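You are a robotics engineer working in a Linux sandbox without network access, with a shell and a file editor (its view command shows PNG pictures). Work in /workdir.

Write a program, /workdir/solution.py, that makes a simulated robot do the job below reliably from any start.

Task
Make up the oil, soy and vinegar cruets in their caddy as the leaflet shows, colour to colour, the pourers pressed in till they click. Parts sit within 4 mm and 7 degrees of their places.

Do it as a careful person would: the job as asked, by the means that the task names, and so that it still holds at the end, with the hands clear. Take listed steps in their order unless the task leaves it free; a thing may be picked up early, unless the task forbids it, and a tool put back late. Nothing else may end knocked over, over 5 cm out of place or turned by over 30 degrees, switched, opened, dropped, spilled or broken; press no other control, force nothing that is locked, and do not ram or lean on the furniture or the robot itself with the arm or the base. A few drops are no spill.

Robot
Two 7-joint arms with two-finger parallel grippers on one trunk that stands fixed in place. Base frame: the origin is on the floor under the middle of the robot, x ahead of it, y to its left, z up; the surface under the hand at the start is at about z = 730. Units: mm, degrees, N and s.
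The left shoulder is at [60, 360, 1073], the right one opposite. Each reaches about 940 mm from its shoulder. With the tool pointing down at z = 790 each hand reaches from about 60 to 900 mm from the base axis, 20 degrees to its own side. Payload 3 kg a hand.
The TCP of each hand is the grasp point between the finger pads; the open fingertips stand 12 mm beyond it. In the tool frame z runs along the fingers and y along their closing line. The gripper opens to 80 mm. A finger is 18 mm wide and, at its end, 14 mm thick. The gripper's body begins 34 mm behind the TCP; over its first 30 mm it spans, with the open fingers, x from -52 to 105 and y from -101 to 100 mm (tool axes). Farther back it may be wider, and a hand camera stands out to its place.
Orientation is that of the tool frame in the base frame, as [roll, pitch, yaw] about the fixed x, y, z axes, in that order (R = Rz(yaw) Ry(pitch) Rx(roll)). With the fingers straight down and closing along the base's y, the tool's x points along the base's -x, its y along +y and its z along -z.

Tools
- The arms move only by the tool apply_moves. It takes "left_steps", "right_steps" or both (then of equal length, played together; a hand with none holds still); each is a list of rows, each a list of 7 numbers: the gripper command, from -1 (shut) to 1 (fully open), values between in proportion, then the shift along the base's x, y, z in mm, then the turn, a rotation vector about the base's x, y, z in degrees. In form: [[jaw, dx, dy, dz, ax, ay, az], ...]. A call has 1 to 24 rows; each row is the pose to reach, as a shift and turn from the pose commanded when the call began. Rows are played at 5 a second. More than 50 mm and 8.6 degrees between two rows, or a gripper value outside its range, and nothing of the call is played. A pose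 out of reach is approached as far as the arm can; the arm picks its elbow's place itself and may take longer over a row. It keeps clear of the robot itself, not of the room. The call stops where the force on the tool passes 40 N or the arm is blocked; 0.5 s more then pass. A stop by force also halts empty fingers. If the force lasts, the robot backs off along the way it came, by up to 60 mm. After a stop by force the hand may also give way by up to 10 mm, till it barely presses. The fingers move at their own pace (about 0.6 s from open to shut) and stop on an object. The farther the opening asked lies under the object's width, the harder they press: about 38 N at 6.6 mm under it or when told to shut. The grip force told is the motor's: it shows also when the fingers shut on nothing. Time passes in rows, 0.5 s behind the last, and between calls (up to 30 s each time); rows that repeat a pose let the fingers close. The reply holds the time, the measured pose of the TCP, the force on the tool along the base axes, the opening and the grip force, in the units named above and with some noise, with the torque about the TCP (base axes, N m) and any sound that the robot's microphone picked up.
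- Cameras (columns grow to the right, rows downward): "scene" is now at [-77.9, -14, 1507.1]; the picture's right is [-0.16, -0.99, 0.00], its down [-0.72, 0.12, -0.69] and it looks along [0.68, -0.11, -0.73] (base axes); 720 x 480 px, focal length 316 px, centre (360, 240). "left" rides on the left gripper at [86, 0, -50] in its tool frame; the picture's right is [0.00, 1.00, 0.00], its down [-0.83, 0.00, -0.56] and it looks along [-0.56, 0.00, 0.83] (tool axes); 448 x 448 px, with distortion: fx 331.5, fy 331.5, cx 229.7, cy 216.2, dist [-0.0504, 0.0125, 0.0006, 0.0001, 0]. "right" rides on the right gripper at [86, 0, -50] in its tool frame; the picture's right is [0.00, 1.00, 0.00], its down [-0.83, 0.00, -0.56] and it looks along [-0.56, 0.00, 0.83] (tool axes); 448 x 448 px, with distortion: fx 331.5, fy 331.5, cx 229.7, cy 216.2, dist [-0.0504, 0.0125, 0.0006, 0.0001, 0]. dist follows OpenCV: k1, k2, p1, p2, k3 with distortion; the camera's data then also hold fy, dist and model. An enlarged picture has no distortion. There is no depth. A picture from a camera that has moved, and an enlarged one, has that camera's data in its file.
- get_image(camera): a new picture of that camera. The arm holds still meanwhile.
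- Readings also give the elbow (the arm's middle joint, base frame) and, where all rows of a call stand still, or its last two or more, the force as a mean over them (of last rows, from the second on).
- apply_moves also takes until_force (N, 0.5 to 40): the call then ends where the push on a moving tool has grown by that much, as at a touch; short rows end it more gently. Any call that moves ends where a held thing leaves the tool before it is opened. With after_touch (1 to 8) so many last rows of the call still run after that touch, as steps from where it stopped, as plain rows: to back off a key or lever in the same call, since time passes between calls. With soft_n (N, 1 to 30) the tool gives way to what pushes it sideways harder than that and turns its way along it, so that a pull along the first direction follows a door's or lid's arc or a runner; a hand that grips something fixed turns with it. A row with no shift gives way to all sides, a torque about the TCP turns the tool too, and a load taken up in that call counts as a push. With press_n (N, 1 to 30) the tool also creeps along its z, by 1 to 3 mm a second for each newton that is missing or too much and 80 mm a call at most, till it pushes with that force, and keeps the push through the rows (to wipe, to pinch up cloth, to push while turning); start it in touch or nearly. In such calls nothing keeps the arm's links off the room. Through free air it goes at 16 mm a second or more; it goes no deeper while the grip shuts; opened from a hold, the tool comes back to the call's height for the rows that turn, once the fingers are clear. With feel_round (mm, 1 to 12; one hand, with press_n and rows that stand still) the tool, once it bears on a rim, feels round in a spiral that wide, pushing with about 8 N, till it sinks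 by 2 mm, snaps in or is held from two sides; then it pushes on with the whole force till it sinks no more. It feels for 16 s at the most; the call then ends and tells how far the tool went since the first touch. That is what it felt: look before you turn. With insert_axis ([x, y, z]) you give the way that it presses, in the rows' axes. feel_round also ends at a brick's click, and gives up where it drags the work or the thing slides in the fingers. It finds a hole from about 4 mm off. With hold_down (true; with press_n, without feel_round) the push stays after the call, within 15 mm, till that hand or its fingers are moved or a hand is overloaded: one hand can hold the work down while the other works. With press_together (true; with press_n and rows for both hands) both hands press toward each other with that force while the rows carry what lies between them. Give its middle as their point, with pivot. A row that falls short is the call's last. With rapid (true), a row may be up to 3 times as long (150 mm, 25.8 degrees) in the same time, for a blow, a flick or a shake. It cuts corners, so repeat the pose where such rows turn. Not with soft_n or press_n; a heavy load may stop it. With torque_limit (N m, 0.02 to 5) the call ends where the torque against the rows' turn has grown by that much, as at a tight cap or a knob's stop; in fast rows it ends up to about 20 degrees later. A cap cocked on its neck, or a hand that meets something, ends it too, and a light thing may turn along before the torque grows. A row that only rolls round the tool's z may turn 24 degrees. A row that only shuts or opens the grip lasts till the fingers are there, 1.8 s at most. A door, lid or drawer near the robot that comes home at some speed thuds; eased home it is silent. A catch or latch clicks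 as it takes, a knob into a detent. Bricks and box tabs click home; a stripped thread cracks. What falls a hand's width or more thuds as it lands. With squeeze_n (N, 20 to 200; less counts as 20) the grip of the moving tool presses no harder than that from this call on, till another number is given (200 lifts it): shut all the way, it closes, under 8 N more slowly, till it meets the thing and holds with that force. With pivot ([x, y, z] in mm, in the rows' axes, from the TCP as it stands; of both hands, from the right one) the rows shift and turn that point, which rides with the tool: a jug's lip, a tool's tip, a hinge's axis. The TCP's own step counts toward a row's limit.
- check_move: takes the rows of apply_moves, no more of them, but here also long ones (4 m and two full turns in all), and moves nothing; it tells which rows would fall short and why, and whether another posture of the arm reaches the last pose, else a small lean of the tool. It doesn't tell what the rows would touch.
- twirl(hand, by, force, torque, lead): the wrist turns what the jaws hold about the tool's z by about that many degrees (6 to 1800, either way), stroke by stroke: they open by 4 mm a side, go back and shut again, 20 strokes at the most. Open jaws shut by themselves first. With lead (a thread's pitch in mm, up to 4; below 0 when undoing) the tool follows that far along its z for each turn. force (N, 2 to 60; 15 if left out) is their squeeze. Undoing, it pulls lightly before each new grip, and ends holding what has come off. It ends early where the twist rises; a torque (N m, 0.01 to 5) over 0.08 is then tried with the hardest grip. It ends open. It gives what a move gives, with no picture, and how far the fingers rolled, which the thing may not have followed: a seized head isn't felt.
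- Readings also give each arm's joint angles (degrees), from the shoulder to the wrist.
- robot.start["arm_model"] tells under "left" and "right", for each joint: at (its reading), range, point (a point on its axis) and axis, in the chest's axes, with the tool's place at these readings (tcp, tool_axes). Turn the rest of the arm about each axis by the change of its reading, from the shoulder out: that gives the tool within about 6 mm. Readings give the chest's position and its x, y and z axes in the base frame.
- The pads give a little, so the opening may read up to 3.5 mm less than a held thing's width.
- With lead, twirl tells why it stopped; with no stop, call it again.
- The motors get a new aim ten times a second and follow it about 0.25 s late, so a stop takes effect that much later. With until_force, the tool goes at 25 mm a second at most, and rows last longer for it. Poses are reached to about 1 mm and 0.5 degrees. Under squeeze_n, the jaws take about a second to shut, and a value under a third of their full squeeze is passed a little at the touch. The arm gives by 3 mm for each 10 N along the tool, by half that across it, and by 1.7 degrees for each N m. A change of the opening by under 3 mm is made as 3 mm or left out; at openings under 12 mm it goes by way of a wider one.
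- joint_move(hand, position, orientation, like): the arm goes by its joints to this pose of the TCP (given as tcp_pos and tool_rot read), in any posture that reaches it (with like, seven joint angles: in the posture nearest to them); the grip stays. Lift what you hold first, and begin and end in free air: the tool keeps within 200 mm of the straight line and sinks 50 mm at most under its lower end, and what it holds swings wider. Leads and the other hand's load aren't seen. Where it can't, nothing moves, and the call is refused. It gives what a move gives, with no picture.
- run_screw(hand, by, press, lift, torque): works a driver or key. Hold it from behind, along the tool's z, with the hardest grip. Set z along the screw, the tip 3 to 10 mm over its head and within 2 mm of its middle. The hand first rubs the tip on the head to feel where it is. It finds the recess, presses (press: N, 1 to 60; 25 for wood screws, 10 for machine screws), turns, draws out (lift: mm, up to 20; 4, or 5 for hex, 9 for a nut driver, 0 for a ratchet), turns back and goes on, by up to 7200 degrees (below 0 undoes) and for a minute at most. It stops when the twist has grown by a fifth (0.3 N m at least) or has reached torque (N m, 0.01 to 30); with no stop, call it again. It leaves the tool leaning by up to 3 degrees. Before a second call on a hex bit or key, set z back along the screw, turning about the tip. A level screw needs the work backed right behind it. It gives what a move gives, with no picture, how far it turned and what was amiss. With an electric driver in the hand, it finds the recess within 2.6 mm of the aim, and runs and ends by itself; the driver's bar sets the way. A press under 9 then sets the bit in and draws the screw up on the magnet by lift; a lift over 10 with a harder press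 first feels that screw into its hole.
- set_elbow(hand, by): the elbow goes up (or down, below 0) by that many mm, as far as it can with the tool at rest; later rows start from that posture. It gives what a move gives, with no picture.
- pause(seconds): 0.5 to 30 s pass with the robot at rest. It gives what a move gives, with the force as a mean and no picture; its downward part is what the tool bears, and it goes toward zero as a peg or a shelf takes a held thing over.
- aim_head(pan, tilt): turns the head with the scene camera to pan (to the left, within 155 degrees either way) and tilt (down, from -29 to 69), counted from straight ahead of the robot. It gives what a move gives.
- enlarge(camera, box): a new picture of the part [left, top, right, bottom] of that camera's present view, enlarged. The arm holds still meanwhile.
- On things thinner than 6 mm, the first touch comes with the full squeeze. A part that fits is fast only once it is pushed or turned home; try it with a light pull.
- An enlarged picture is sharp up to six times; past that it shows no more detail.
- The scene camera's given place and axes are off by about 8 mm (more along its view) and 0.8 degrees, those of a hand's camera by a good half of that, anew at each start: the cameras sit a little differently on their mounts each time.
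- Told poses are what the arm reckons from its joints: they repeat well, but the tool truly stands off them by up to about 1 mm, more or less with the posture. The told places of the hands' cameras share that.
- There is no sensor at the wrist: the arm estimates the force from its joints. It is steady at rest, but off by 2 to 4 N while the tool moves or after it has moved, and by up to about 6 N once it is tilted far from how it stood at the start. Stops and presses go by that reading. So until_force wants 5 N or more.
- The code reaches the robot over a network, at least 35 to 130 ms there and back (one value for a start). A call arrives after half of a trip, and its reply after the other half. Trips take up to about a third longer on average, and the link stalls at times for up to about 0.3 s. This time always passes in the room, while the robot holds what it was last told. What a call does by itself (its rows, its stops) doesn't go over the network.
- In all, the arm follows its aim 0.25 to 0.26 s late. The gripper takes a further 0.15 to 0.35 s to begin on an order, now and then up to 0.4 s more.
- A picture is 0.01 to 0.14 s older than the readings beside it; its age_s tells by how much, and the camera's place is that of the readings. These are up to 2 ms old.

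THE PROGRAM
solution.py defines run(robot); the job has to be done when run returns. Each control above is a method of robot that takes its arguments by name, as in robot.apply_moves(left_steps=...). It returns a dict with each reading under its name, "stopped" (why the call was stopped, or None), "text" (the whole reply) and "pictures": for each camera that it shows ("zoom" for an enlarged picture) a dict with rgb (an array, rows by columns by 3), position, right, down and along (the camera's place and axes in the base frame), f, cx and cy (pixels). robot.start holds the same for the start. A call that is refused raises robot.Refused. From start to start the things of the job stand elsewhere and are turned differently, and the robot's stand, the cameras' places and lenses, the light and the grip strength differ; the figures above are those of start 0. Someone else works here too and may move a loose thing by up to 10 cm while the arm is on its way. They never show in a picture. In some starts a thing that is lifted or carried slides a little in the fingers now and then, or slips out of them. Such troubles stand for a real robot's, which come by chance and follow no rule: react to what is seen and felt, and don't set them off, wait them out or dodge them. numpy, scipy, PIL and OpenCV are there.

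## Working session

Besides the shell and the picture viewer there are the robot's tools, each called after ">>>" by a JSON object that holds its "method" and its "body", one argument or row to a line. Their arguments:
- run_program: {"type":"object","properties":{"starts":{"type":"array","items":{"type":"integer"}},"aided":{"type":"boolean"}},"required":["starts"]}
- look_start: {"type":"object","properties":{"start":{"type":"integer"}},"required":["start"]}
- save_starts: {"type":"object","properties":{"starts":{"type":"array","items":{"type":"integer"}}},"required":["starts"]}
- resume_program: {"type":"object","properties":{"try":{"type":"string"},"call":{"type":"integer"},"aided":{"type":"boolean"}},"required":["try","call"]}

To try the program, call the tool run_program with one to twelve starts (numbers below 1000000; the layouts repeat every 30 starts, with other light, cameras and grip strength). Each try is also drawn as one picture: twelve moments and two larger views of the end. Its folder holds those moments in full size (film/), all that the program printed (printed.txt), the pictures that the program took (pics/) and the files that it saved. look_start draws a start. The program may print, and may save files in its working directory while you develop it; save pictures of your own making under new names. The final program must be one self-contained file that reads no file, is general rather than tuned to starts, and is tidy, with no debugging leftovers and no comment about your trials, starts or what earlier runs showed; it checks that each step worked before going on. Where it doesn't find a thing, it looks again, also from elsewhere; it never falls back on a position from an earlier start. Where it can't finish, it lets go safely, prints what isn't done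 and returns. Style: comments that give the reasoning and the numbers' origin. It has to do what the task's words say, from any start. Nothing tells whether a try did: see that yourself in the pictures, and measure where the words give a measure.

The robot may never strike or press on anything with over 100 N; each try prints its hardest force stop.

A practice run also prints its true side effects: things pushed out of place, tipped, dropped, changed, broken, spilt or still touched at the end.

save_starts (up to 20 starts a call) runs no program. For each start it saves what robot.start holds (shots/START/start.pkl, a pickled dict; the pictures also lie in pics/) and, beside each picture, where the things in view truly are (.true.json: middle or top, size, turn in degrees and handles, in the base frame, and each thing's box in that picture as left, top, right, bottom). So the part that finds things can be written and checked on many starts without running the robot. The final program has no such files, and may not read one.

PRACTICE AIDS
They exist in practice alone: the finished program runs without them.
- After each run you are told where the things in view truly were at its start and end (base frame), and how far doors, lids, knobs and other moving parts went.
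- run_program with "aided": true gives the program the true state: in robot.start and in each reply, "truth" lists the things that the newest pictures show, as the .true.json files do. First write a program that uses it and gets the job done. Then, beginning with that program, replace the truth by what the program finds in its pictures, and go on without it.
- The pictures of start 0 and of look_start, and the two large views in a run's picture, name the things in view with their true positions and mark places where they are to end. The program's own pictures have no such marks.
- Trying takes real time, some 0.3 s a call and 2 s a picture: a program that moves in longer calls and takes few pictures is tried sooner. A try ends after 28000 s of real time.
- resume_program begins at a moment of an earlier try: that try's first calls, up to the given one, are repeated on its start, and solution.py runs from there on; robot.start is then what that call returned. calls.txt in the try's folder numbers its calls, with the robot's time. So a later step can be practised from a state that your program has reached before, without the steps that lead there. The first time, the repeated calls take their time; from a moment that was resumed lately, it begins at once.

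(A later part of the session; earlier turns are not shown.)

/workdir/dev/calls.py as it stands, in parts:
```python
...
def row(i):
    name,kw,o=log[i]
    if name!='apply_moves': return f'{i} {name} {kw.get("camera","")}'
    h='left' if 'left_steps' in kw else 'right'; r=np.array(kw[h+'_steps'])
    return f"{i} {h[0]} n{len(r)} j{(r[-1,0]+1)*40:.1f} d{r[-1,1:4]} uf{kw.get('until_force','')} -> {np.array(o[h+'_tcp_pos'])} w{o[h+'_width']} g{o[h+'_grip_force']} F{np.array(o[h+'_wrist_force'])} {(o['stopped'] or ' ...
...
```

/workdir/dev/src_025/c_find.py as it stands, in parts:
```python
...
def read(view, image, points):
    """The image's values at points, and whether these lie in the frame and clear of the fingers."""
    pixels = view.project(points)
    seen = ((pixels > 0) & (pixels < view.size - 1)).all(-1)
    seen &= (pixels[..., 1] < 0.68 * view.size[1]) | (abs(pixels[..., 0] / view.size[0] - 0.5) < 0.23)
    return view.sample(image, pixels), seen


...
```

```bash
cd /workdir; cat dev/src/f_bench.py dev/src/g_plan.py; cat dev/calls.py
```

```text
# ---------------------------------------------------------------- the table and the ways over it

def staying(thing, level=None, sideways=None, lean=None):
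    """Priors for fit(): the thing's middle keeps its height and its place to so many mm, its axis to so many
    degrees. An outline has hundreds of points, so it takes a small figure to hold out against it."""
    half, priors = thing.shape.length / 2, []
    for way, spread in zip(np.eye(3), (sideways, sideways, level)):
        if spread:
            priors.append((way, half, thing.middle @ way, spread))
    if lean:    # points far out on the axis fix its direction and little else
        priors += [(way, half + 5000, thing.at(half + 5000) @ way, 5000 * np.radians(lean)) for way in across(thing.axis)]
    return priors


class Bench:
    """What is known of the table, and the hands' free moves over it."""

    def __init__(self, robot):
        self.hands = [Hand(robot, side) for side in ('left', 'right')]
        self.table = Block(np.zeros(3), np.eye(3), (200, -1500, 0), (1500, 1500, TABLE))
        self.blocks, self.wells, self.pins = [self.table], [], []
        self.parts, self.placed = [], {}    # the loose parts, and the seated ones by step
        self.last_seen = {}                 # by kind, which is shape and colour
        self.phantoms = []                  # finds that a close look did not bear out

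    def things(self, *apart):
        return [thing for thing in (*self.wells, *self.pins, *self.parts, *self.placed.values()) if thing not in apart]

    def lay_out(self, board, leaflet):
        """Sets the furniture from the (x, y, yaw) of the board and of the leaflet's foot."""
        self.origin, self.axes = np.r_[board[:2], 0], np.array([heading(board[2]), heading(board[2] + 90), UP])
        self.leaflet = Block(np.r_[leaflet[:2], TABLE], [np.cross(heading(leaflet[2] + 90), LEAFLET_LEAN),
                             heading(leaflet[2] + 90), LEAFLET_LEAN], (0, -212, 0), (150, 212, 300))
        row = unit(self.wells[0].foot - self.wells[2].foot)
        self.blocks = [
            self.table, self.leaflet,
            Block(self.origin, self.axes, (*-BOARD_HALF, TABLE), (*BOARD_HALF, BOARD_TOP)),
            Block(self.wells[1].foot, [np.cross(row, UP), row, UP], (-45, -135, 0), (45, 135, 10)),    # caddy
            Block(self.origin, self.axes, (355, -1500, 0), (600, 1500, 2000)),                         # wall
            Block(self.origin, self.axes, (270, -1500, 990), (600, 1500, 1080)),                       # sill
            Block(self.origin, self.axes, (-500, -1500, 0), (600, -640, 860))]                         # side table
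        self.pins = [Thing(shape, None, self.origin + [x, y, BOARD_TOP] @ self.axes)
                     for shape, x in ((SLEEVE, 20), (PEG, 115)) for y in (-190, -270, -350)]

    def route(self, hand, goal):
        """The corners of a way over to the pose, no higher than it takes to keep 28 mm from everything:
        a load may slide down by nearly that, and one that slips out has the shortest fall. None if there is no way."""
        arm, solids, options = hand.arm, self.blocks + self.things(), []
        for level, pulled_in in grid(np.arange(760, 1101, 34), (0, 1)):
            start, end = arm.raised(hand.pose, level), arm.raised(goal, level)
            # A wide turn may need the room, or the reach, that there is only at half an arm's length.
            halfway = [np.r_[arm.shoulder[:2] + 500 * heading(arm.bearing(pose))[:2], pose[2:]] for _, pose in (start, end)]
            corners = [*start, *(halfway if pulled_in else []), *end[::-1]]
            up, over, down = (line(leg, 25, 8) for leg in ([hand.pose, start[0]], corners, [end[0], goal]))
            postures, spare = arm.follow(hand.joints, np.vstack([up, over, down])[:, None])
            if spare[0] < 1:
                continue
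            over = np.vstack([up[-1], over])
            room = hand_gaps(arm, over, postures[len(up) - 1:-len(down), 0], hand.width, max(hand.width, hand.opening),
                             solids).min()
            if hand.held:
                shape = hand.held.shape
                balls = hand.held.at(np.linspace(0.4 * shape.radius, shape.length - 0.4 * shape.radius, 6))
                room = min(room, gaps(over[:, None, :3] + balls @ tool_of(over).transpose(0, 2, 1), shape.radius, solids).min())
            options.append((room, corners))
            if room >= 28:
                break
        room, corners = max(options, key=lambda option: option[0], default=(0, None))
        return corners if room > 2 else None

    def travel(self, hand, *goals):
        """Up, over and down to the first of the poses to which there is a way. Gives its index."""
        for other in self.hands:
            if other is not hand and goals[0] is not hand.rest and np.linalg.norm(other.tcp - other.rest[:3]) > 100:
                self.park(other)
        for index, goal in enumerate(goals):
            corners = self.route(hand, goal)
            if corners:
                break
        else:
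            raise Setback(f'there is no free way for the {hand.side} hand')
        # Upright legs are calls of their own, since the arm cuts the corners within a call.
        for leg, step in ((corners[:1], 40), (corners[1:], 40), ([goal], 20)):
            if abs(leg - hand.pose).max() > 1.5:
                hand.move(*leg, step=step)
        return index

    def park(self, hand):
        self.travel(hand, hand.rest)
        if abs(hand.joints[2]) > 30:    # the upper arm's roll
            hand.unwind()

    def lookouts(self, hand, point, options):
        """The poses for rows (yaw from the arm's bearing, pitch, distance), and which of them will do."""
        yaw, pitch, distance = np.array(options, float).T
        poses = hand.aimed(point, hand.arm.bearing(point) + yaw, pitch, distance)
        postures, spare = hand.postures(poses)
        room = hand_gaps(hand.arm, poses, postures, hand.width, hand.width, self.blocks + self.things()).min(1)
        return poses, (spare > 8) & (room > 22)

    def sweep(self, shift, near=False):
        """Pictures of the table from over 300 mm above it: a slanting row, a steep one and, if asked for,
        one of the strip next to the robot."""
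        views, rows = [], [(450, 1090, 0), (650, 1060, 20)] + [(420, 1090, 30)] * near
        for hand in self.hands:
            self.park(hand)
            for number, (x, z, pitch) in enumerate(rows):
                for y in (120, 360, 600) if number % 2 else (600, 360, 120):
                    self.travel(hand, np.array([x, y * hand.arm.side + shift, z, 0, pitch, 0.0]))
                    views.append(hand.look())
        return views

    def tour(self, hand):
        """Pictures of the wells from many sides and distances, which tell how the camera sits on its mount."""
        point = self.wells[1].at(35) + 40 * hand.arm.side * self.axes[1]
        options = [(-70, 0, 260), (-35, -20, 340), (0, 0, 230), (0, 22, 300), (35, -20, 280), (70, 0, 340),
                   (130, -10, 260)] * np.array([-hand.arm.side, 1, 1])
        poses, fine = self.lookouts(hand, point, options)
        views = []
        for pose in poses[fine]:
            self.travel(hand, pose)
            views.append(hand.zoom([well.at(35) for well in self.wells], 45))
        return views


# ---------------------------------------------------------------- choosing a grasp

# A way to take a shape: the height on it that faces the middle of the pads, the width between them, a cost,
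# the opening to ask for (0 is the full grip) and how far its axis passes beside the TCP.
Grip = namedtuple('Grip', 'height width cost shut side', defaults=(0, 0))
GRIPS = {
    CRUET: (Grip(132, 26.4, 0), Grip(135, 26.4, 0.5), Grip(62, 52, 1), Grip(45, 52, 1.5), Grip(22, 52, 3)),
    # Squeezed across, a ring goes oval and will not pass the neck. So one finger goes 7.5 mm into it; the pad,
    # 18 mm wide, bears on the bore 10.85 mm from the axis. The grip across serves only to fetch it.
    RING: (Grip(14.5, 9.6, 0, 0, 15.65), Grip(14.5, 9.6, 0, 0, -15.65), Grip(13.5, 40.9, 4, 28),
           Grip(17, 40.9, 4.5, 28)),
    POURER: (Grip(43, 8.8, 0), Grip(46, 8.8, 0.2), Grip(52, 8.8, 0.6), Grip(58, 8.8, 2),
             Grip(32, 32.7, 2), Grip(24, 32.7, 2), Grip(8, 18.4, 3), Grip(2, 18.4, 3.5)),
    # A cap gives 1 mm to 3 N; asked for 14.4 mm, the fingers hold it and it still takes the spout.
    CAP: (Grip(22, 17, 0, 14.4), Grip(25, 17, 0.4, 14.4), Grip(15, 17, 0.6, 14.4))}
LEANS = (0, 10, 20, 30, 45, 52, 57, 62, 70, 80, 90, 105, 120, 135, 165, 180)    # of the part, from the tool's axis
SPINS = np.arange(0, 360, 15)
TOUCH = 1.5    # the least gap that a plan may leave: the hand stands off its told pose by about 1 mm

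Goal = namedtuple('Goal', 'thing cost easy most')    # easy and most are tilts of the hand, see leaning()
Plan = namedtuple('Plan', 'cost hand grip held opening release pose')


@cache
def holds(shape, grip):
    """The ways the shape can sit in the fingers at that grip: each with a cost and the openings that clear it."""
    found = []
    for lean in sorted({sign * lean for lean in LEANS[:3 if grip.side else None] for sign in (-1, 1)}):
        axis = turn([0, -lean, 0]) @ -UP
        # A part that lies across the pads may pass nearer their tips, which keeps these off the table.
        for shallow in (0, 3.3, 6.6) if 45 <= abs(lean) <= 135 else (0,):
            foot = [0, grip.side, 2] + shallow * unit(UP - axis[2] * axis) - grip.height * axis
            held = Thing(shape, None, foot, axis)
            clear = [opening for opening in (grip.width + 2 * gap for gap in (TOUCH, 3.7, 8))
                     if held.distance(hand_points(opening, opening)).min() > 0.7]
            if clear[:2] == [grip.width + 2 * TOUCH, grip.width + 2 * 3.7]:
                found.append((held, (shallow / 6) ** 2, clear[1:]))
    return found


def poses_for(arm, held, thing, spins=SPINS, level=None):
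    """The poses that bring what is held (in the tool frame) to where the thing is. At spin 0 the fingers
    close along level, or else along a level line."""
    level = across(thing.axis)[0] if level is None else unit(level - level @ thing.axis * thing.axis)
    closing = turn(np.outer(spins, thing.axis)) @ level
    there = np.stack([np.broadcast_to(thing.axis, closing.shape), closing, np.cross(thing.axis, closing)], -1)
    own = unit([0, 1, 0] - held.axis[1] * held.axis)
    tools = there @ [held.axis, own, np.cross(held.axis, own)]
    return arm.pose(thing.foot - tools @ held.foot, tools)


def nearest_pose(hand, thing):
    """The pose that brings the hand's load to where the thing is with the least turn."""
    exact = poses_for(hand.arm, hand.held, thing, [0], hand.tool[:, 1])[0]
    return pose_of(exact[:3], tool_of(exact), hand.pose[5])


def rate(hand, poses, width, opening, solids):
    """What each pose costs in narrow gaps and strained joints; inf where it cannot be taken."""
    costs = np.full(len(poses), np.inf)
    lowest = poses[:, 2] + (tool_of(poses)[:, 2] @ hand_points(width, opening).T).min(1)
    fine = np.flatnonzero(lowest > TABLE + TOUCH)
    if len(fine):
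        postures, spare = hand.postures(poses[fine])
        fine, postures, spare = (values[spare > 8] for values in (fine, postures, spare))
    if len(fine):
        room = hand_gaps(hand.arm, poses[fine], postures, width, opening, solids)
        twist = abs(poses[fine, 5] - hand.arm.bearing(poses[fine])) + abs(hand.arm.bearing(poses[fine]))
        straight = np.maximum(25 - abs(postures[:, 5]), 0)    # a straight wrist spins at the least turn
        costs[fine] = np.where(room.min(1) < TOUCH, np.inf, (np.maximum(9 - room, 0) ** 2).sum(1) / 18 +
                               np.maximum(25 - spare, 0) / 10 + twist / 200 + straight / 15)
    for failure in hand.failures:
        costs += 1.5 * (abs(poses - failure).max(1) < 20)
    return costs


def leaning(poses, easy, most):
    """The cost of tilting the hand: 1 at easy degrees, inf beyond most, and more if one finger is the lower."""
    roll = abs(tool_of(poses.reshape(-1, 6))[:, 2, 1]).reshape(poses.shape[:-1])
    return np.where((tilt_of(poses) > most) | (roll > 0.4), np.inf, (tilt_of(poses) / easy) ** 2 + 4 * roll)


def places(plan, held, goals, solids, limit=np.inf):
    """The best (cost, thing, pose) at which to let go of what is held, the cheapest first."""
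    goals = [goal for goal in goals if goal.cost < limit]
    if not goals:
        return []
    poses = np.array([poses_for(plan.hand.arm, held, goal.thing) for goal in goals])
    costs = np.array([goal.cost + leaning(options, goal.easy, goal.most) for options, goal in zip(poses, goals)])
    fine = costs < limit
    if fine.any():
        costs[fine] += rate(plan.hand, poses[fine], plan.grip.width, plan.release, solids)
    ranking = zip(*np.unravel_index(np.argsort(costs, axis=None)[:24], costs.shape))
    return [(costs[best], goals[best[0]].thing, poses[best]) for best in ranking if costs[best] < limit]


def picks(hands, thing, solids, skew=0, spins=SPINS):
    """The grasps by which either hand can take the thing, the cheapest first. With a skew, the fingers
    come down that many degrees askew of a lying thing and turn it as they shut."""
    found = []
    for hand, grip in product(hands, GRIPS[thing.shape]):
        if thing.shape is CRUET and grip.height > 100 and thing.tilt > 30:
            continue    # its weight would swing it round in the fingers
        options, pivot = holds(thing.shape, grip), thing.at(grip.height)
        turned = thing.moved(-pivot).moved(pivot, turn(skew * UP))
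        poses = np.array([poses_for(hand.arm, held, turned, spins) for held, _, _ in options])
        base = leaning(poses, 30, 53) + [[grip.cost + extra + abs(skew) / 10] for _, extra, _ in options]
        for opening in {opening for _, _, openings in options for opening in openings}:
            costs = base + [[1.5 * (opening < max(openings)) if opening in openings else np.inf]
                            for _, _, openings in options]
            fine, opening = np.isfinite(costs), opening + abs(skew) / 2
            if fine.any():
                costs[fine] += rate(hand, poses[fine], grip.width, opening, solids)
            if fine.any() and skew:
                costs[fine] += rate(hand, poses[fine], opening, opening, [thing]) / 4
            found += [Plan(row.min(), hand, grip, held, opening, max(openings), ways[row.argmin()])
                      for row, ways, (held, _, openings) in zip(costs, poses, options) if np.isfinite(row.min())]
    return sorted(found, key=lambda plan: plan.cost)


def best_plan(grasps, goals, solids, best=None):
    """The cheapest of the grasps from which the thing can be put at one of the goals, if it beats best."""
    tried = set()
    for plan in grasps:
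        limit = (best.cost if best else np.inf) - plan.cost
        if (plan.hand, plan.held) not in tried:
            tried.add((plan.hand, plan.held))
            for cost, _, _ in places(plan, plan.held, goals, solids, limit)[:1]:
                best = plan._replace(cost=plan.cost + cost)
    return best
# python3 dev/calls.py RUNDIR first last : compact list of the calls
import pickle,sys,glob,numpy as np
np.set_printoptions(precision=1,suppress=True,linewidth=200)
log=pickle.load(open(glob.glob(f'/workdir/runs/{sys.argv[1]}*')[0]+'/spy.pkl','rb'))
def row(i):
    name,kw,o=log[i]
    if name!='apply_moves': return f'{i} {name} {kw.get("camera","")}'
    h='left' if 'left_steps' in kw else 'right'; r=np.array(kw[h+'_steps'])
    return f"{i} {h[0]} n{len(r)} j{(r[-1,0]+1)*40:.1f} d{r[-1,1:4]} uf{kw.get('until_force','')} -> {np.array(o[h+'_tcp_pos'])} w{o[h+'_width']} g{o[h+'_grip_force']} F{np.array(o[h+'_wrist_force'])} {(o['stopped'] or '')[:30]} {o.get('heard') or ''}"
if __name__=='__main__':
    for i in range(int(sys.argv[2]),min(int(sys.argv[3])+1,len(log))): print(row(i))
```

```bash
cd /workdir; for s in 6 20; do echo == $s; grep -n -B6 -A8 "met something" runs/025_start$s/printed.txt | cut -c1-200; done; cat dev/spy.py
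```

```text
== 6
133-  DBG after 0.61 [-0.31  0.27  0.91] tilt 0.9
134-  DBG flip 0.95 0.05 0.73 [0. 0. 1.] 0.95 0.01 0.14 [ 0.  0. -1.]
135-  DBG inspect black cap 1.01 [ 800.06 -260.95  757.5 ] [0. 0. 1.] moved [-0.2   0.14  0.01]
136-DBG black cap: seat right cost 0.2 (22, 17, 0, 14.4, 0) 33.0 lean 0 [ 800.06 -260.95  766.     -0.      0.     15.  ]
137-  DBG hover 0.96 [-0.44  0.06  0.  ]
138-  DBG down stop [ 6.48  2.09 21.89]
139:Setback: the fingers met something on their way down to the black cap
140-  DBG flip 0.97 0.02 0.78 [0. 0. 1.] 0.96 0.01 0.14 [ 0.  0. -1.]
141-  DBG inspect black cap 0.99 [ 799.81 -260.97  757.5 ] [0. 0. 1.] moved [-0.24 -0.02 -0.  ]
142-DBG black cap: seat right cost 0.3 (22, 17, 0, 14.4, 0) 33.0 lean 0 [ 799.81 -260.97  766.     -0.      0.    -15.  ]
143-  DBG hover 0.92 [-0.12  0.57 -0.  ]
144-  DBG down stop [ 7.11  2.6  21.2 ]
145:Setback: the fingers met something on their way down to the black cap
146-  DBG flip 0.95 0.04 0.61 [0. 0. 1.] 0.95 0.01 0.11 [ 0.  0. -1.]
147-  DBG inspect black cap 0.99 [ 799.81 -261.06  757.5 ] [0. 0. 1.] moved [-0.   -0.09 -0.  ]
148-DBG black cap: seat right cost 0.4 (22, 17, 0, 14.4, 0) 33.0 lean 0 [ 799.81 -261.06  766.     -0.      0.     45.  ]
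149-  DBG hover 0.96 [-0.03  0.11 -0.01]
150-  DBG width 15.3 4.3 17
151-  DBG gauge 0.83 [-0.03 -0.1  -0.01] 0.0
152-  DBG gauge 0.72 [-0.05 -0.12 -0.12] 0.0
153-  DBG aim 0.66 [-0.99 -0.69  0.03]
== 20
136-  DBG after 0.62 [-0.29  0.55  0.64] tilt 0.7
137-  DBG flip 0.97 0.05 0.88 [ 0. -0.  1.] 0.97 0.01 0.44 [ 0. -0. -1.]
138-  DBG inspect black cap 1.02 [740.06 135.62 757.5 ] [ 0. -0.  1.] moved [-0.81 -0.02  0.  ]
139-DBG black cap: seat left cost 1.2 (22, 17, 0, 14.4, 0) 33.0 lean 0 [ 740.06  135.62  766.      0.      0.   -195.  ]
140-  DBG hover 0.97 [ 0.8  -0.06  0.05]
141-  DBG down stop [ 5.44 -1.86 16.55]
142:Setback: the fingers met something on their way down to the black cap
143-  DBG flip 0.98 0.05 0.71 [ 0. -0.  1.] 0.97 0.02 0.81 [-0.  0. -1.]
144-  DBG inspect black cap 0.99 [740.16 135.59 755.86] [-0.  0. -1.] moved [ 0.1  -0.03 -1.64]
145-Setback: there is no way to take the black cap
146-  DBG flip 0.90 0.02 0.82 [ 0. -0.  1.] 0.90 0.01 0.17 [ 0. -0. -1.]
147-  DBG inspect black cap 0.91 [ 702.46 -296.22  757.5 ] [ 0. -0.  1.] moved [-0.29 -0.37  0.  ]
148-DBG black cap: move right cost 4.7 (25, 17, 0.4, 14.4, 0) 33.0 lean 20 [ 702.28 -296.88  768.88   19.32   -5.18 -105.  ]
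149-  DBG hover 0.75 [0.23 0.22 0.01]
150-  DBG width 15.4 4.3 17
--
173-  DBG after 0.89 [0.23 0.28 0.87] tilt 1.0
174-  DBG flip 1.00 0.01 0.11 [ 0. -0. -1.] 1.00 0.02 0.82 [0. 0. 1.]
175-  DBG inspect black cap 1.02 [739.83 135.7  757.5 ] [0. 0. 1.] moved [-0.33  0.12  1.64]
176-DBG black cap: seat left cost 6.2 (25, 17, 0.4, 14.4, 0) 33.0 lean 0 [ 739.83  135.7   769.     -0.      0.   -225.  ]
177-  DBG hover 1.00 [ 1.11 -0.65  0.03]
178-  DBG down stop [ 6.56 -2.25 21.17]
179:Setback: the fingers met something on their way down to the black cap
180-  DBG flip 0.98 0.05 0.86 [ 0. -0.  1.] 0.93 0.01 0.52 [ 0. -0. -1.]
181-  DBG inspect black cap 1.02 [739.94 135.79 757.5 ] [ 0. -0.  1.] moved [0.11 0.09 0.  ]
182-DBG black cap: move left cost 2.2 (22, 17, 0, 14.4, 0) 33.0 lean 20 [740.42 136.27 765.88 -14.14  14.15  45.  ]
183-  DBG hover 0.90 [ 0.57 -0.5   0.05]
184-  DBG width 15.4 3.4 17
185-  DBG put [437.84 160.   730.  ] [0. 0. 1.] [438.52 159.61 754.05   9.86  17.17 -29.87] False [-0.02 -0.01 -0.35]
186-  DBG flip 0.93 0.02 0.44 [ 0. -0.  1.] 0.93 0.02 0.10 [ 0. -0. -1.]
187-  DBG inspect black cap 0.96 [436.2  160.64 745.5 ] [ 0. -0.  1.] moved [-1.65  0.64  0.  ]


# ---- dev wrapper: records every reply so that a try can be replayed offline
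import pickle as _pickle, time as _time
_inner = run
class _Spy:
    def __init__(s, robot):
        s._r = robot; s.start = robot.start; s.Refused = robot.Refused; s.log = [('start', {}, s._thin(robot.start))]
    def _thin(s, o):
        return {**o, 'pictures': {k: {a: b for a, b in p.items() if a != 'rgb'} for k, p in o.get('pictures', {}).items()}}
    def __getattr__(s, name):
        def call(**kw):
            o = getattr(s._r, name)(**kw); s.log.append((name, kw, s._thin(o))); return o
        return call
def run(robot):
    global SPY
    SPY = _Spy(robot); t0 = _time.process_time()
    try: _inner(SPY)
    finally:
        _pickle.dump(SPY.log, open('spy.pkl', 'wb')); print('cpu %.0f s' % (_time.process_time() - t0))
```

```bash
cd /workdir; cat > /tmp/f.py <<'E'
import pickle,sys,numpy as np
sys.argv=['x',sys.argv[1],'0','0']
exec(open('/workdir/dev/calls.py').read().split("if __name__")[0])
for i,(n,kw,o) in enumerate(log):
    if n=='apply_moves' and o['stopped'] and (('until_force' not in kw) or (kw['until_force']==7 and len(kw.get('left_steps',kw.get('right_steps')))>=4)):
        h='left' if 'left_steps' in kw else 'right'
        print(row(i)[:170], o['stopped'][30:140], np.array(o[h+'_joint angles']))
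E
for s in 6 20 5 23; do echo == $s; python3 /tmp/f.py 025_start$s | cut -c1-360; done
```

```text
== 6
75 r n6 j0.0 d[ -0.    0.  -11.2] uf7 -> [ 488.1 -154.9  782.8] w7.9 g34.2 F[1.  2.3 2. ] stopped in row 6 (right hand):   the force on the tool changed by as much as was asked; the commanded pose now lies on the row's line, as far  [ 32.1  54.4  14.5  97.2 -53.5 106.9 -15.7]
177 r n22 j0.0 d[  0.   -0.1 -32.4] uf7 -> [ 703.4 -158.5  890.4] w26.9 g34.8 F[-0.4  1.4  1.4] stopped in row 22 (right hand)  : the force on the tool changed by as much as was asked; the commanded pose now lies on the row's line, as far [11.8 34.   6.4 97.6 -4.7 48.9  5. ]
305 r n6 j0.0 d[ -0.    0.  -11.2] uf7 -> [ 490.6 -235.5  779.2] w7.9 g34.9 F[0.  1.9 1. ] stopped in row 5 (right hand):   the force on the tool changed by as much as was asked; the commanded pose now lies on the row's line, as far  [ 27.2  50.    2.6  98.3 -30.1  98.4 -14.5]
330 l n16 j0.0 d[ -0.1  -0.  -23.3] uf7 -> [704.  -69.7 926. ] w9.1 g34.9 F[2.3 0.  1.2] stopped in row 16 (left hand):   the force on the tool changed by as much as was asked; the commanded pose now lies on the row's line, as far  [26.8 52.5 11.7 60.3 -9.9 68.1  7.5]
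383 r n16 j0.0 d[  0.1   0.2 -23.5] uf7 -> [ 703.5 -158.2  925.2] w9.0 g35.4 F[-0.3  0.3  1.6] stopped in row 16 (right hand)  : the force on the tool changed by as much as was asked; the commanded pose now lies on the row's line, as far [ 33.4  32.1 -18.6  96.9  12.4  52.8  -5.1]
404 r n7 j33.0 d[ -0.2   0.  -27.1] uf7 -> [ 806.1 -258.8  787.9] w33.0 g0.0 F[-1.2  1.6  0.1] stopped in row 7 (right hand):   the arm was blocked (forearm on something outside); the commanded pose is now the measured one [ 18.6  59.  -15.7  71.2  17.3  50.7 -15.3]
420 r n7 j33.0 d[ -0.    0.2 -26.9] uf7 -> [ 806.8 -257.8  787.2] w33.0 g0.1 F[-1.5 -0.9 -1.5] stopped in row 7 (right hand):   the arm was blocked (forearm on something outside); the commanded pose is now the measured one [ 22.1  60.2 -20.7  70.9  23.6  51.3  11.8]
478 r n9 j14.4 d[  0.    0.2 -13. ] uf7 -> [702.7 -70.8 963.3] w16.1 g7.8 F[ 0.  -0.5 -2. ] stopped in row 9 (right hand):   the force on the tool changed by as much as was asked; the commanded pose now lies on the row's line, as far  [ 33.4  34.  -11.5  86.5   7.1  60.2  -9.8]
== 20
107 l n6 j0.0 d[ -0.    0.1 -11.1] uf7 -> [439.5 239.6 794.7] w51.3 g21.8 F[-0.6 -2.5  2.6] stopped in row 6 (left hand):   the force on the tool changed by as much as was asked; the commanded pose now lies on the row's line, as far a [ -5.6  50.8  24.4 100.3 -10.8 103.7  13.4]
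381 r n6 j0.0 d[  0.1   0.1 -11.2] uf7 -> [ 440.5 -168.2  777.8] w8.5 g22.3 F[-1.9 -0.7  0.5] stopped in row 6 (right hand):   the force on the tool changed by as much as was asked; the commanded pose now lies on the row's line, as far  [ -21.6   28.4   35.2  142.4   60.9   33.5 -151.7]
426 l n7 j33.0 d[ -0.   -0.1 -27. ] uf7 -> [746.3 133.7 782.6] w33.1 g0.0 F[-0.2 -0.5 -0.3] stopped in row 7 (left hand):   the arm was blocked (forearm on something outside); the commanded pose is now the measured one [  -5.7   58.3   31.2   80.8  -35.    49.6 -158.9]
543 l n6 j33.0 d[ -0.1  -0.  -24. ] uf7 -> [747.5 132.8 790.2] w32.9 g0.1 F[-0.3  0.5  0.3] stopped in row 5 (left hand):   the arm was blocked (forearm on something outside); the commanded pose is now the measured one [   3.6   53.8   18.7   81.6  -20.5   47.  -195.9]
== 5
241 l n8 j0.0 d[  0.    0.  -11.1] uf7 -> [644.5 102.8 909. ] w7.8 g33.6 F[-2.1  0.   4.2] stopped in row 8 (left hand):   the force on the tool changed by as much as was asked; the commanded pose now lies on the row's line, as far a [  6.3  27.7  18.9 106.8 -11.3  47.3   1. ]
267 r n8 j0.0 d[ -0.1   0.3 -10.9] uf7 -> [660.1  14.6 911.9] w8.2 g34.0 F[-0.1 -0.3 -0.5] stopped in row 8 (right hand):   the force on the tool changed by as much as was asked; the commanded pose now lies on the row's line, as far  [ 48.3  39.2 -20.4  87.9  15.8  55.1  -6.8]
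308 r n4 j30.8 d[ 0.5  0.4 25.2] uf -> [649.4  25.6 933.4] w30.8 g3.4 F[-0.2 -0.4 -0.5] stopped in row 4 (right hand):   the held thing left the tool; the commanded pose is now the measured one [ 52.7  34.8 -23.7  94.3  21.9  48.8 -24.3]
342 l n8 j0.0 d[ -0.    0.  -10.8] uf7 -> [660.5  42.6 909.2] w8.2 g34.2 F[-1.2 -1.8  2.1] stopped in row 8 (left hand):   the force on the tool changed by as much as was asked; the commanded pose now lies on the row's line, as far a [  6.5  35.8  25.2  95.5 -18.4  53.    8.8]
398 l n8 j0.0 d[ -0.    0.1 -11.1] uf7 -> [659.8 -47.  909.6] w7.8 g33.7 F[-0.5 -0.3  3.9] stopped in row 8 (left hand):   the force on the tool changed by as much as was asked; the commanded pose now lies on the row's line, as far a [ 16.8  43.8  23.2  81.2 -18.8  59.   13.9]
426 r n6 j0.0 d[ -0.1  -0.1 -11.2] uf7 -> [441.2   4.6 780.9] w8.2 g34.0 F[0.7 0.2 1.2] stopped in row 6 (right hand):   the force on the tool changed by as much as was asked; the commanded pose now lies on the row's line, as far  [ 57.6  59.1 -13.1  75.4  -1.6 102.5 -14.8]
452 r n16 j0.0 d[  0.1   0.1 -23.4] uf7 -> [651.8 117.2 925.3] w9.0 g33.7 F[0.6 0.1 0.9] stopped in row 16 (right hand)  : the force on the tool changed by as much as was asked; the commanded pose now lies on the row's line, as far [ 46.6  49.  -12.   66.7   9.6  65.6 -10.3]
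518 r n6 j0.0 d[ -0.1  -0.1 -11.1] uf7 -> [392.5   4.  776.4] w8.2 g33.9 F[ 0.4 -1.3  2.5] stopped in row 6 (right hand):   the force on the tool changed by as much as was asked; the commanded pose now lies on the row's line, as far  [ 69.2  71.4 -34.2  67.4  23.9 120.8 -15.1]
== 23
67 r n2 j14.4 d[0. 0. 0.] uf -> [ 823.4 -108.6  766.5] w15.0 g3.1 F[-0.5  0.9  0.8] stopped in row 2 (right hand):   the held thing left the tool; the commanded pose is now the measured one [15.8 67.5  4.1 59.2 -6.  43.4  5.9]
235 r n8 j0.0 d[ -0.    0.1 -11.1] uf7 -> [ 644.9 -105.3  912.7] w8.0 g31.5 F[-1.4 -0.4 -1. ] stopped in row 8 (right hand):   the force on the tool changed by as much as was asked; the commanded pose now lies on the row's line, as far  [ 15.1  26.3   9.1 106.9  -5.4  47.1  -3.2]
272 r n4 j30.8 d[-0.3  0.2 25.1] uf -> [ 647.2 -120.7  933.5] w31.2 g3.7 F[-1.3  0.2 -2.8] stopped in row 4 (right hand):   the held thing left the tool; the commanded pose is now the measured one [ 13.4  21.1   9.  113.8  -4.4  38.1  10.5]
364 l n6 j0.0 d[ -0.1   0.  -11.2] uf7 -> [440.9  -4.6 774.4] w8.2 g31.2 F[ 0.5  0.5 -2.3] stopped in row 6 (left hand):   the force on the tool changed by as much as was asked; the commanded pose now lies on the row's line, as far a [ 34.8  76.3  26.8  52.3 -31.5 127.2   0.2]
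405 r n5 j24.8 d[  0.1   0.  -25.2] uf -> [ 787.4 -342.   810. ] w24.8 g0.0 F[-1.8  0.4 -0.6] stopped in row 5 (right hand):   the arm was blocked (forearm on something outside); the commanded pose is now the measured one [ 28.7  51.8 -28.5  92.6  -8.9  29.4  77.8]
414 r n5 j24.8 d[ -0.   -0.1 -25.4] uf -> [ 787.3 -341.6  808.8] w24.8 g0.1 F[-1.1 -0.1  0.4] stopped in row 5 (right hand):   the arm was blocked; the commanded pose is now the measured one [ 27.8  51.6 -27.5  92.4 -10.5  29.7  79.2]
531 l n6 j0.0 d[  0.1   0.1 -11.3] uf7 -> [440.7  75.3 774. ] w8.2 g31.0 F[-1.3  0.9 -2.7] stopped in row 6 (left hand):   the force on the tool changed by as much as was asked; the commanded pose now lies on the row's line, as far a [ 22.2  64.8  29.4  78.4 -33.9 116.8   3. ]
```

```bash
cd /workdir; cat dev/dv.py | head -70; cat dev/snaplib.py; sed -n 1,169p dev/src/a_shapes.py
```

```text
# dev helpers: load sources and logged pictures
import glob,pickle,json,sys,os,time
for _f in sorted(glob.glob('/workdir/dev/src/*.py')): exec(compile(open(_f).read(),_f,'exec'))
np.set_printoptions(precision=2,suppress=True,linewidth=160)
def load_log(d,mounts=None):
    log=pickle.load(open(d+'/log.pkl','rb'))
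    files=sorted(f for f in glob.glob(d+'/pics/*.png') if not os.path.basename(f).startswith('000'))
    mounts=mounts or {'left':Mount(),'right':Mount()}
    out=[]
    for e,f in zip(log,files):
        h=e['cam']; p=dict(e['pic'],rgb=cv2.imread(f)[:,:,::-1]); o=e['o']
        v=View(p,mounts[h],np.array(o[h+'_tcp_pos']),Rotation.from_euler('xyz',o[h+'_tool_rot'],degrees=True).as_matrix(),o[h+'_width'])
        v.tag=e['tag']; v.hand=h; v.file=f; v.o=o; out.append(v)
    return out,mounts
def draw(view,things,reach=None,others=(),gain=1.0,k=1):
    im=cv2.resize((255*np.clip(view.rgb[:,:,::-1]/255.,0,1)**(1/gain)).astype(np.uint8),None,fx=k,fy=k,interpolation=cv2.INTER_CUBIC)
    for t in things:
        if reach:
            P,N,off,w,paint=find_edges(view,t,max(reach,1.5*view.scale(t.middle)),others)
            for q,ww in zip(view.project(P+off[:,None]*N),w):
                if ww>0.3: cv2.circle(im,tuple(((q+.5)*k*4-2).astype(int)),5,(255,0,255),-1,shift=2)
        else: P=t.outline(view.eye,max(1,1.5*view.scale(t.middle)))[0]
        for q in view.project(P): cv2.circle(im,tuple(((q+.5)*k*4-2).astype(int)),3,(255,255,0),-1,shift=2)
    return im
sys.path.insert(0,'/workdir/dev')
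from mont import mont
def truth(s):
    th={}
    for c in ['scene','left','right']:
        for t in json.load(open(f'/workdir/shots/{s%30}/pics/000_{c}.true.json'))['things']: th[(t['name'],tuple(t['centre']))]=t
    return list(th.values())
class Diverged(BaseException): pass
class Replay:
    """Stands in for the robot, answering from a recorded try."""
    class Refused(Exception): pass
    def __init__(s,d):
        s.d=d; s.log=pickle.load(open(d+'/spy.pkl','rb')); s.i=1
        s.files=sorted((f for f in glob.glob(d+'/pics/*.png') if not os.path.basename(f).startswith('000')),key=lambda f:int(os.path.basename(f).split('_')[0])); s.k=0
        s.start=s.log[0][2]
        for c,p in s.start['pictures'].items(): p['rgb']=cv2.imread(f'{d}/pics/000_{c}.png')[:,:,::-1]
    def __getattr__(s,name):
        def call(**kw):
            if s.i>=len(s.log) or s.log[s.i][0]!=name: raise Diverged(f'call {s.i}: {name}')
            o=s.log[s.i][2]; s.i+=1
            for c,p in o['pictures'].items(): p['rgb']=cv2.imread(s.files[s.k])[:,:,::-1]; s.k+=1
            return o
        return call
def all_views(d):
    """Every picture of a recorded try as a View (tag = call number), with fresh mounts."""
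    r=Replay(d); hands={s:Hand(r,s) for s in ('left','right')}; out=[]
    for i,(name,kw,_) in enumerate(r.log[1:],1):
        o=getattr(r,name)()
        if 'left_tcp_pos' in o:
            for h in hands.values(): h.note(o,h.pose[5])
        for c,p in o['pictures'].items():
            v=hands[kw['camera']].view(p); v.tag=i; v.hand=kw['camera']; v.zoom=c=='zoom'; out.append(v)
    return out,{s:h.mount for s,h in hands.items()}
def calibrated(d,s):
    """Sweep views of a recorded try with mounts calibrated; wells."""
    if os.path.exists(d+'/spy.pkl'): V,M=all_views(d); S=V[:12]; C=[v for v in V[12:26] if v.zoom]
    else:
        log=pickle.load(open(d+'/log.pkl','rb')); files=sorted(f for f in glob.glob(d+'/pics/*.png') if not os.path.basename(f).startswith('000')); M={}; S=[]
        for e,f in zip(log,files):
            h=e['cam']; p=dict(e['pic'],rgb=cv2.imread(f)[:,:,::-1]); o=e['o']; tcp=np.array(o[h+'_tcp_pos']); R=Rotation.from_euler('xyz',o[h+'_tool_rot'],degrees=True).as_matrix()
            M.setdefault(h,Mount(p,tcp,R)); S.append(View(M[h],tcp,R,80,None,p)); S[-1].hand=h
        C=S
    cy={0:-120,1:-70,2:-120,3:-120,4:80,5:30,6:-70,7:-120,8:30,9:-220,10:-70,11:-120,12:30,26:80,28:-220}[s%30]; cx=703 if s%30 in(4,6,8,26) else 653
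    W=[Thing(WELL,c,[cx,cy+d_,742]) for c,d_ in zip(COLOURS,(88,0,-88))]
    for h in M:
        balance(M[h],S)
class _P(pickle.Pickler):
    def persistent_id(s,o):
        if isinstance(o,Shape): return o.name.upper()
        if isinstance(o,Replay): return 'robot'
        if o is UP: return 'UP'
class _U(pickle.Unpickler):
    def persistent_load(s,p): return None if p=='robot' else globals()[p]
def save(job,f): _P(open(f,'wb')).dump(job)
def load(f): return _U(open(f,'rb')).load()
from collections import Counter, namedtuple
from functools import cache
from itertools import product

import cv2
import numpy as np
from scipy.spatial.transform import Rotation

UP = np.array([0.0, 0.0, 1.0])
DOWN = np.diag([-1.0, 1.0, -1.0])    # tool axes with the fingers down and the camera facing ahead
TABLE = 730.0                        # height of the table top
FAR = 30.0                           # wider gaps than this make no difference to a plan


def unit(v):
    return v / np.maximum(np.linalg.norm(v, axis=-1, keepdims=True), 1e-12)


def turn(vector):
    """Rotation matrix of a rotation vector in degrees."""
    return Rotation.from_rotvec(vector, degrees=True).as_matrix()


def turn_of(matrix):
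    return Rotation.from_matrix(matrix).as_rotvec(degrees=True)


def heading(yaw):
    yaw = np.radians(yaw)
    return np.stack([np.cos(yaw), np.sin(yaw), 0 * yaw], -1)


def angle(a, b):
    return np.degrees(np.arccos(np.clip(np.sum(unit(a) * unit(b), -1), -1, 1)))


def grid(*ranges):
    return np.stack(np.meshgrid(*ranges, indexing='ij'), -1).reshape(-1, len(ranges))


def span(half, step):
    return np.arange(-round(half / step), round(half / step) + 1) * float(step)


def across(axis):
    """Two unit vectors square to the axis and to each other."""
    a = unit(np.cross(axis, UP if abs(axis[2]) < 0.9 else [1.0, 0, 0]))
    return a, np.cross(axis, a)


# ---------------------------------------------------------------- the kit

CLEAR, GLASS, WHITE, STEEL, BLACK, COLOUR = range(6)    # paints, the most telling one last


class Shape:
    """A turned part, as corners (radius, height over its foot, paint of the next stretch)."""

    def __init__(self, name, *corners):
        self.name = name
        self.r, self.h, paint = np.array(corners, float).T
        self.paint = paint[:-1].astype(int)
        self.length, self.radius = self.h.max(), self.r.max()
        rise = np.diff(self.h)
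        self.rise = np.where(abs(rise) < 1e-3, 1e-3, rise)    # a flat face is a very blunt cone
        self.slope = np.diff(self.r) / self.rise
        # A table of distances from the part, over height and radius, in cells of 0.25 mm out to 100 mm.
        empty = np.ones((int(4 * self.length) + 800, int(4 * self.radius) + 400), np.uint8)
        cv2.fillPoly(empty, [np.round(4 * np.c_[self.r, self.h + 100]).astype(np.int32)], 0)
        self.distances = cv2.distanceTransform(empty, cv2.DIST_L2, cv2.DIST_MASK_PRECISE) / 4


# Outlines measured by fitting enlarged hand-camera pictures taken from many sides.
CRUET = Shape('cruet', (0, 0, GLASS), (23.5, 0, GLASS), (26, 2.5, GLASS), (26, 31.2, COLOUR), (26, 67.5, GLASS),
              (26, 74, GLASS), (13.2, 109, GLASS), (13.2, 116, GLASS), (17.5, 116, GLASS), (17.5, 119.5, GLASS),
              (13.2, 119.5, GLASS), (13.2, 140, GLASS), (0, 140, GLASS))
# The top 8 mm of its neck once more, for aiming: the end face of the glass shows as a dark ring.
MOUTH = Shape('mouth', (13.2, 0, GLASS), (13.2, 7.8, BLACK), (10.6, 7.8, GLASS), (10.6, 0, GLASS))
RING = Shape('ring', (14.1, 1.3, COLOUR), (15.4, 0, COLOUR), (19.8, 0, COLOUR), (20.45, 0.65, COLOUR),
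             (20.45, 11.35, COLOUR), (19.8, 12, COLOUR), (15.4, 12, COLOUR), (14.1, 10.7, COLOUR), (14.1, 1.3, COLOUR))
POURER = Shape('pourer', (0, 0, BLACK), (7.2, 0, BLACK), (9.2, 2.8, BLACK), (9.2, 18, COLOUR), (15.7, 18, COLOUR),
               (16.35, 18.7, COLOUR), (16.35, 29.3, COLOUR), (15.7, 30, COLOUR), (4.4, 30, STEEL), (4.4, 62, STEEL),
               (2.8, 64, STEEL), (0, 64, STEEL))
CAP = Shape('cap', (0, 0, BLACK), (7.9, 0, BLACK), (8.47, 0.6, BLACK), (8.47, 28.9, BLACK), (6.4, 31, BLACK),
            (0, 31, BLACK))
WELL = Shape('well', (33, 10, CLEAR), (33, 21.4, COLOUR), (33, 35, STEEL), (33, 38, STEEL), (31, 40, STEEL),
             (29.2, 40, STEEL), (26.7, 37.6, BLACK), (26.7, 14, BLACK), (0, 14, BLACK))
SLEEVE = Shape('sleeve', (15, 0, WHITE), (15, 19, WHITE), (10, 19, BLACK), (10, 0, BLACK), (0, 0, BLACK))
PEG = Shape('peg', (4, 0, WHITE), (4, 12, WHITE), (0, 12, WHITE))


class Thing:
    """A shape at a place: foot is the middle of its lower end, axis points to its upper end."""

    def __init__(self, shape, colour, foot, axis=UP):
        self.shape, self.colour = shape, colour
        self.foot, self.axis = np.array(foot, float), unit(np.array(axis, float))
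        self.size = np.hypot(shape.radius, shape.length / 2)

    def __str__(self):
        return f'{self.colour} {self.shape.name}'

    def at(self, height):
        return self.foot + np.multiply.outer(height, self.axis)

    @property
    def middle(self):
        return self.at(self.shape.length / 2)

    @property
    def tilt(self):
        return angle(self.axis, UP)

    def moved(self, shift=0.0, rotation=np.eye(3)):
        return Thing(self.shape, self.colour, rotation @ self.foot + shift, rotation @ self.axis)

    def distance(self, points):
        table, offsets = self.shape.distances, points - self.foot
        height = offsets @ self.axis
        radius = np.sqrt(np.maximum(np.einsum('...i,...i', offsets, offsets) - height ** 2, 0))
        return table[np.clip(4 * height + 400.5, 0, table.shape[0] - 1).astype(int),
                     np.minimum(4 * radius + 0.5, table.shape[1] - 1).astype(int)]

    def cast(self, eye, rays):
        """Distance along each unit ray to the first hit (inf for a miss) and the paint there."""
        s = self.shape
        height, climb = (eye - self.foot) @ self.axis, (rays @ self.axis)[:, None]
        out, drift = eye - self.foot - height * self.axis, rays - climb * self.axis
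        radius, growth = s.r[:-1] + s.slope * (height - s.h[:-1]), s.slope * climb
        a = (drift ** 2).sum(1)[:, None] - growth ** 2 + 1e-12
        b = (drift @ out)[:, None] - radius * growth
        square = b * b - a * (out @ out - radius ** 2)
        root = np.sqrt(np.maximum(square, 0))
        best = np.full(a.shape, np.inf)
        for t in ((root - b) / a, (-root - b) / a):
            share = (height + t * climb - s.h[:-1]) / s.rise
            best = np.where((square > 0) & (share >= 0) & (share <= 1) & (t > 0) & (t < best), t, best)
        far = best.min(1)
        return far, np.where(np.isfinite(far), s.paint[best.argmin(1)], CLEAR)

    def outline(self, eye, spacing):
        """Points where the eye sees two paints meet, with the direction across the sight line
        that leaves the more telling paint, that paint and the other one."""
        s = self.shape
        a, b = across(self.axis)
        points, tangents = [], []
        for r, h in set(zip(s.r, s.h)):
            count = int(2 * np.pi * r / spacing)
            phi = (np.arange(count)[:, None] + 0.5) * 2 * np.pi / max(count, 1)
            points.append(self.at(h) + r * (np.cos(phi) * a + np.sin(phi) * b))
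            tangents.append(np.cos(phi) * b - np.sin(phi) * a)
        local = np.array([a, b, self.axis]) @ (eye - self.foot)
        for r, h, rise, slope in zip(s.r, s.h, s.rise, s.slope):    # the two grazing lines of each cone
            grazing = (r + slope * (local[2] - h)) / max(np.hypot(*local[:2]), 1e-6)
            count = int(abs(rise) / spacing)
            if count and abs(grazing) < 1:
                up = (np.arange(count) + 0.5) * rise / count
                for phi in np.arctan2(local[1], local[0]) + np.array([-1, 1]) * np.arccos(grazing):
                    side = np.cos(phi) * a + np.sin(phi) * b
                    points.append(self.at(h + up) + np.outer(r + slope * up, side))
                    tangents.append(np.tile(self.axis + slope * side, (count, 1)))
        points = np.vstack(points)
        normals = unit(np.cross(points - eye, np.vstack(tangents)))
        reach = np.linalg.norm(points - eye, axis=1)
        far, paint = self.cast(eye, unit(np.vstack([points - 0.04 * normals, points + 0.04 * normals]) - eye))
        (near, beyond), (one, other) = far.reshape(2, -1), paint.reshape(2, -1)
        keep = (one != other) & (np.minimum(near, beyond) > reach - 3.0)
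        normals = np.where((one > other)[:, None], normals, -normals)
        return points[keep], normals[keep], np.maximum(one, other)[keep], np.minimum(one, other)[keep]
```

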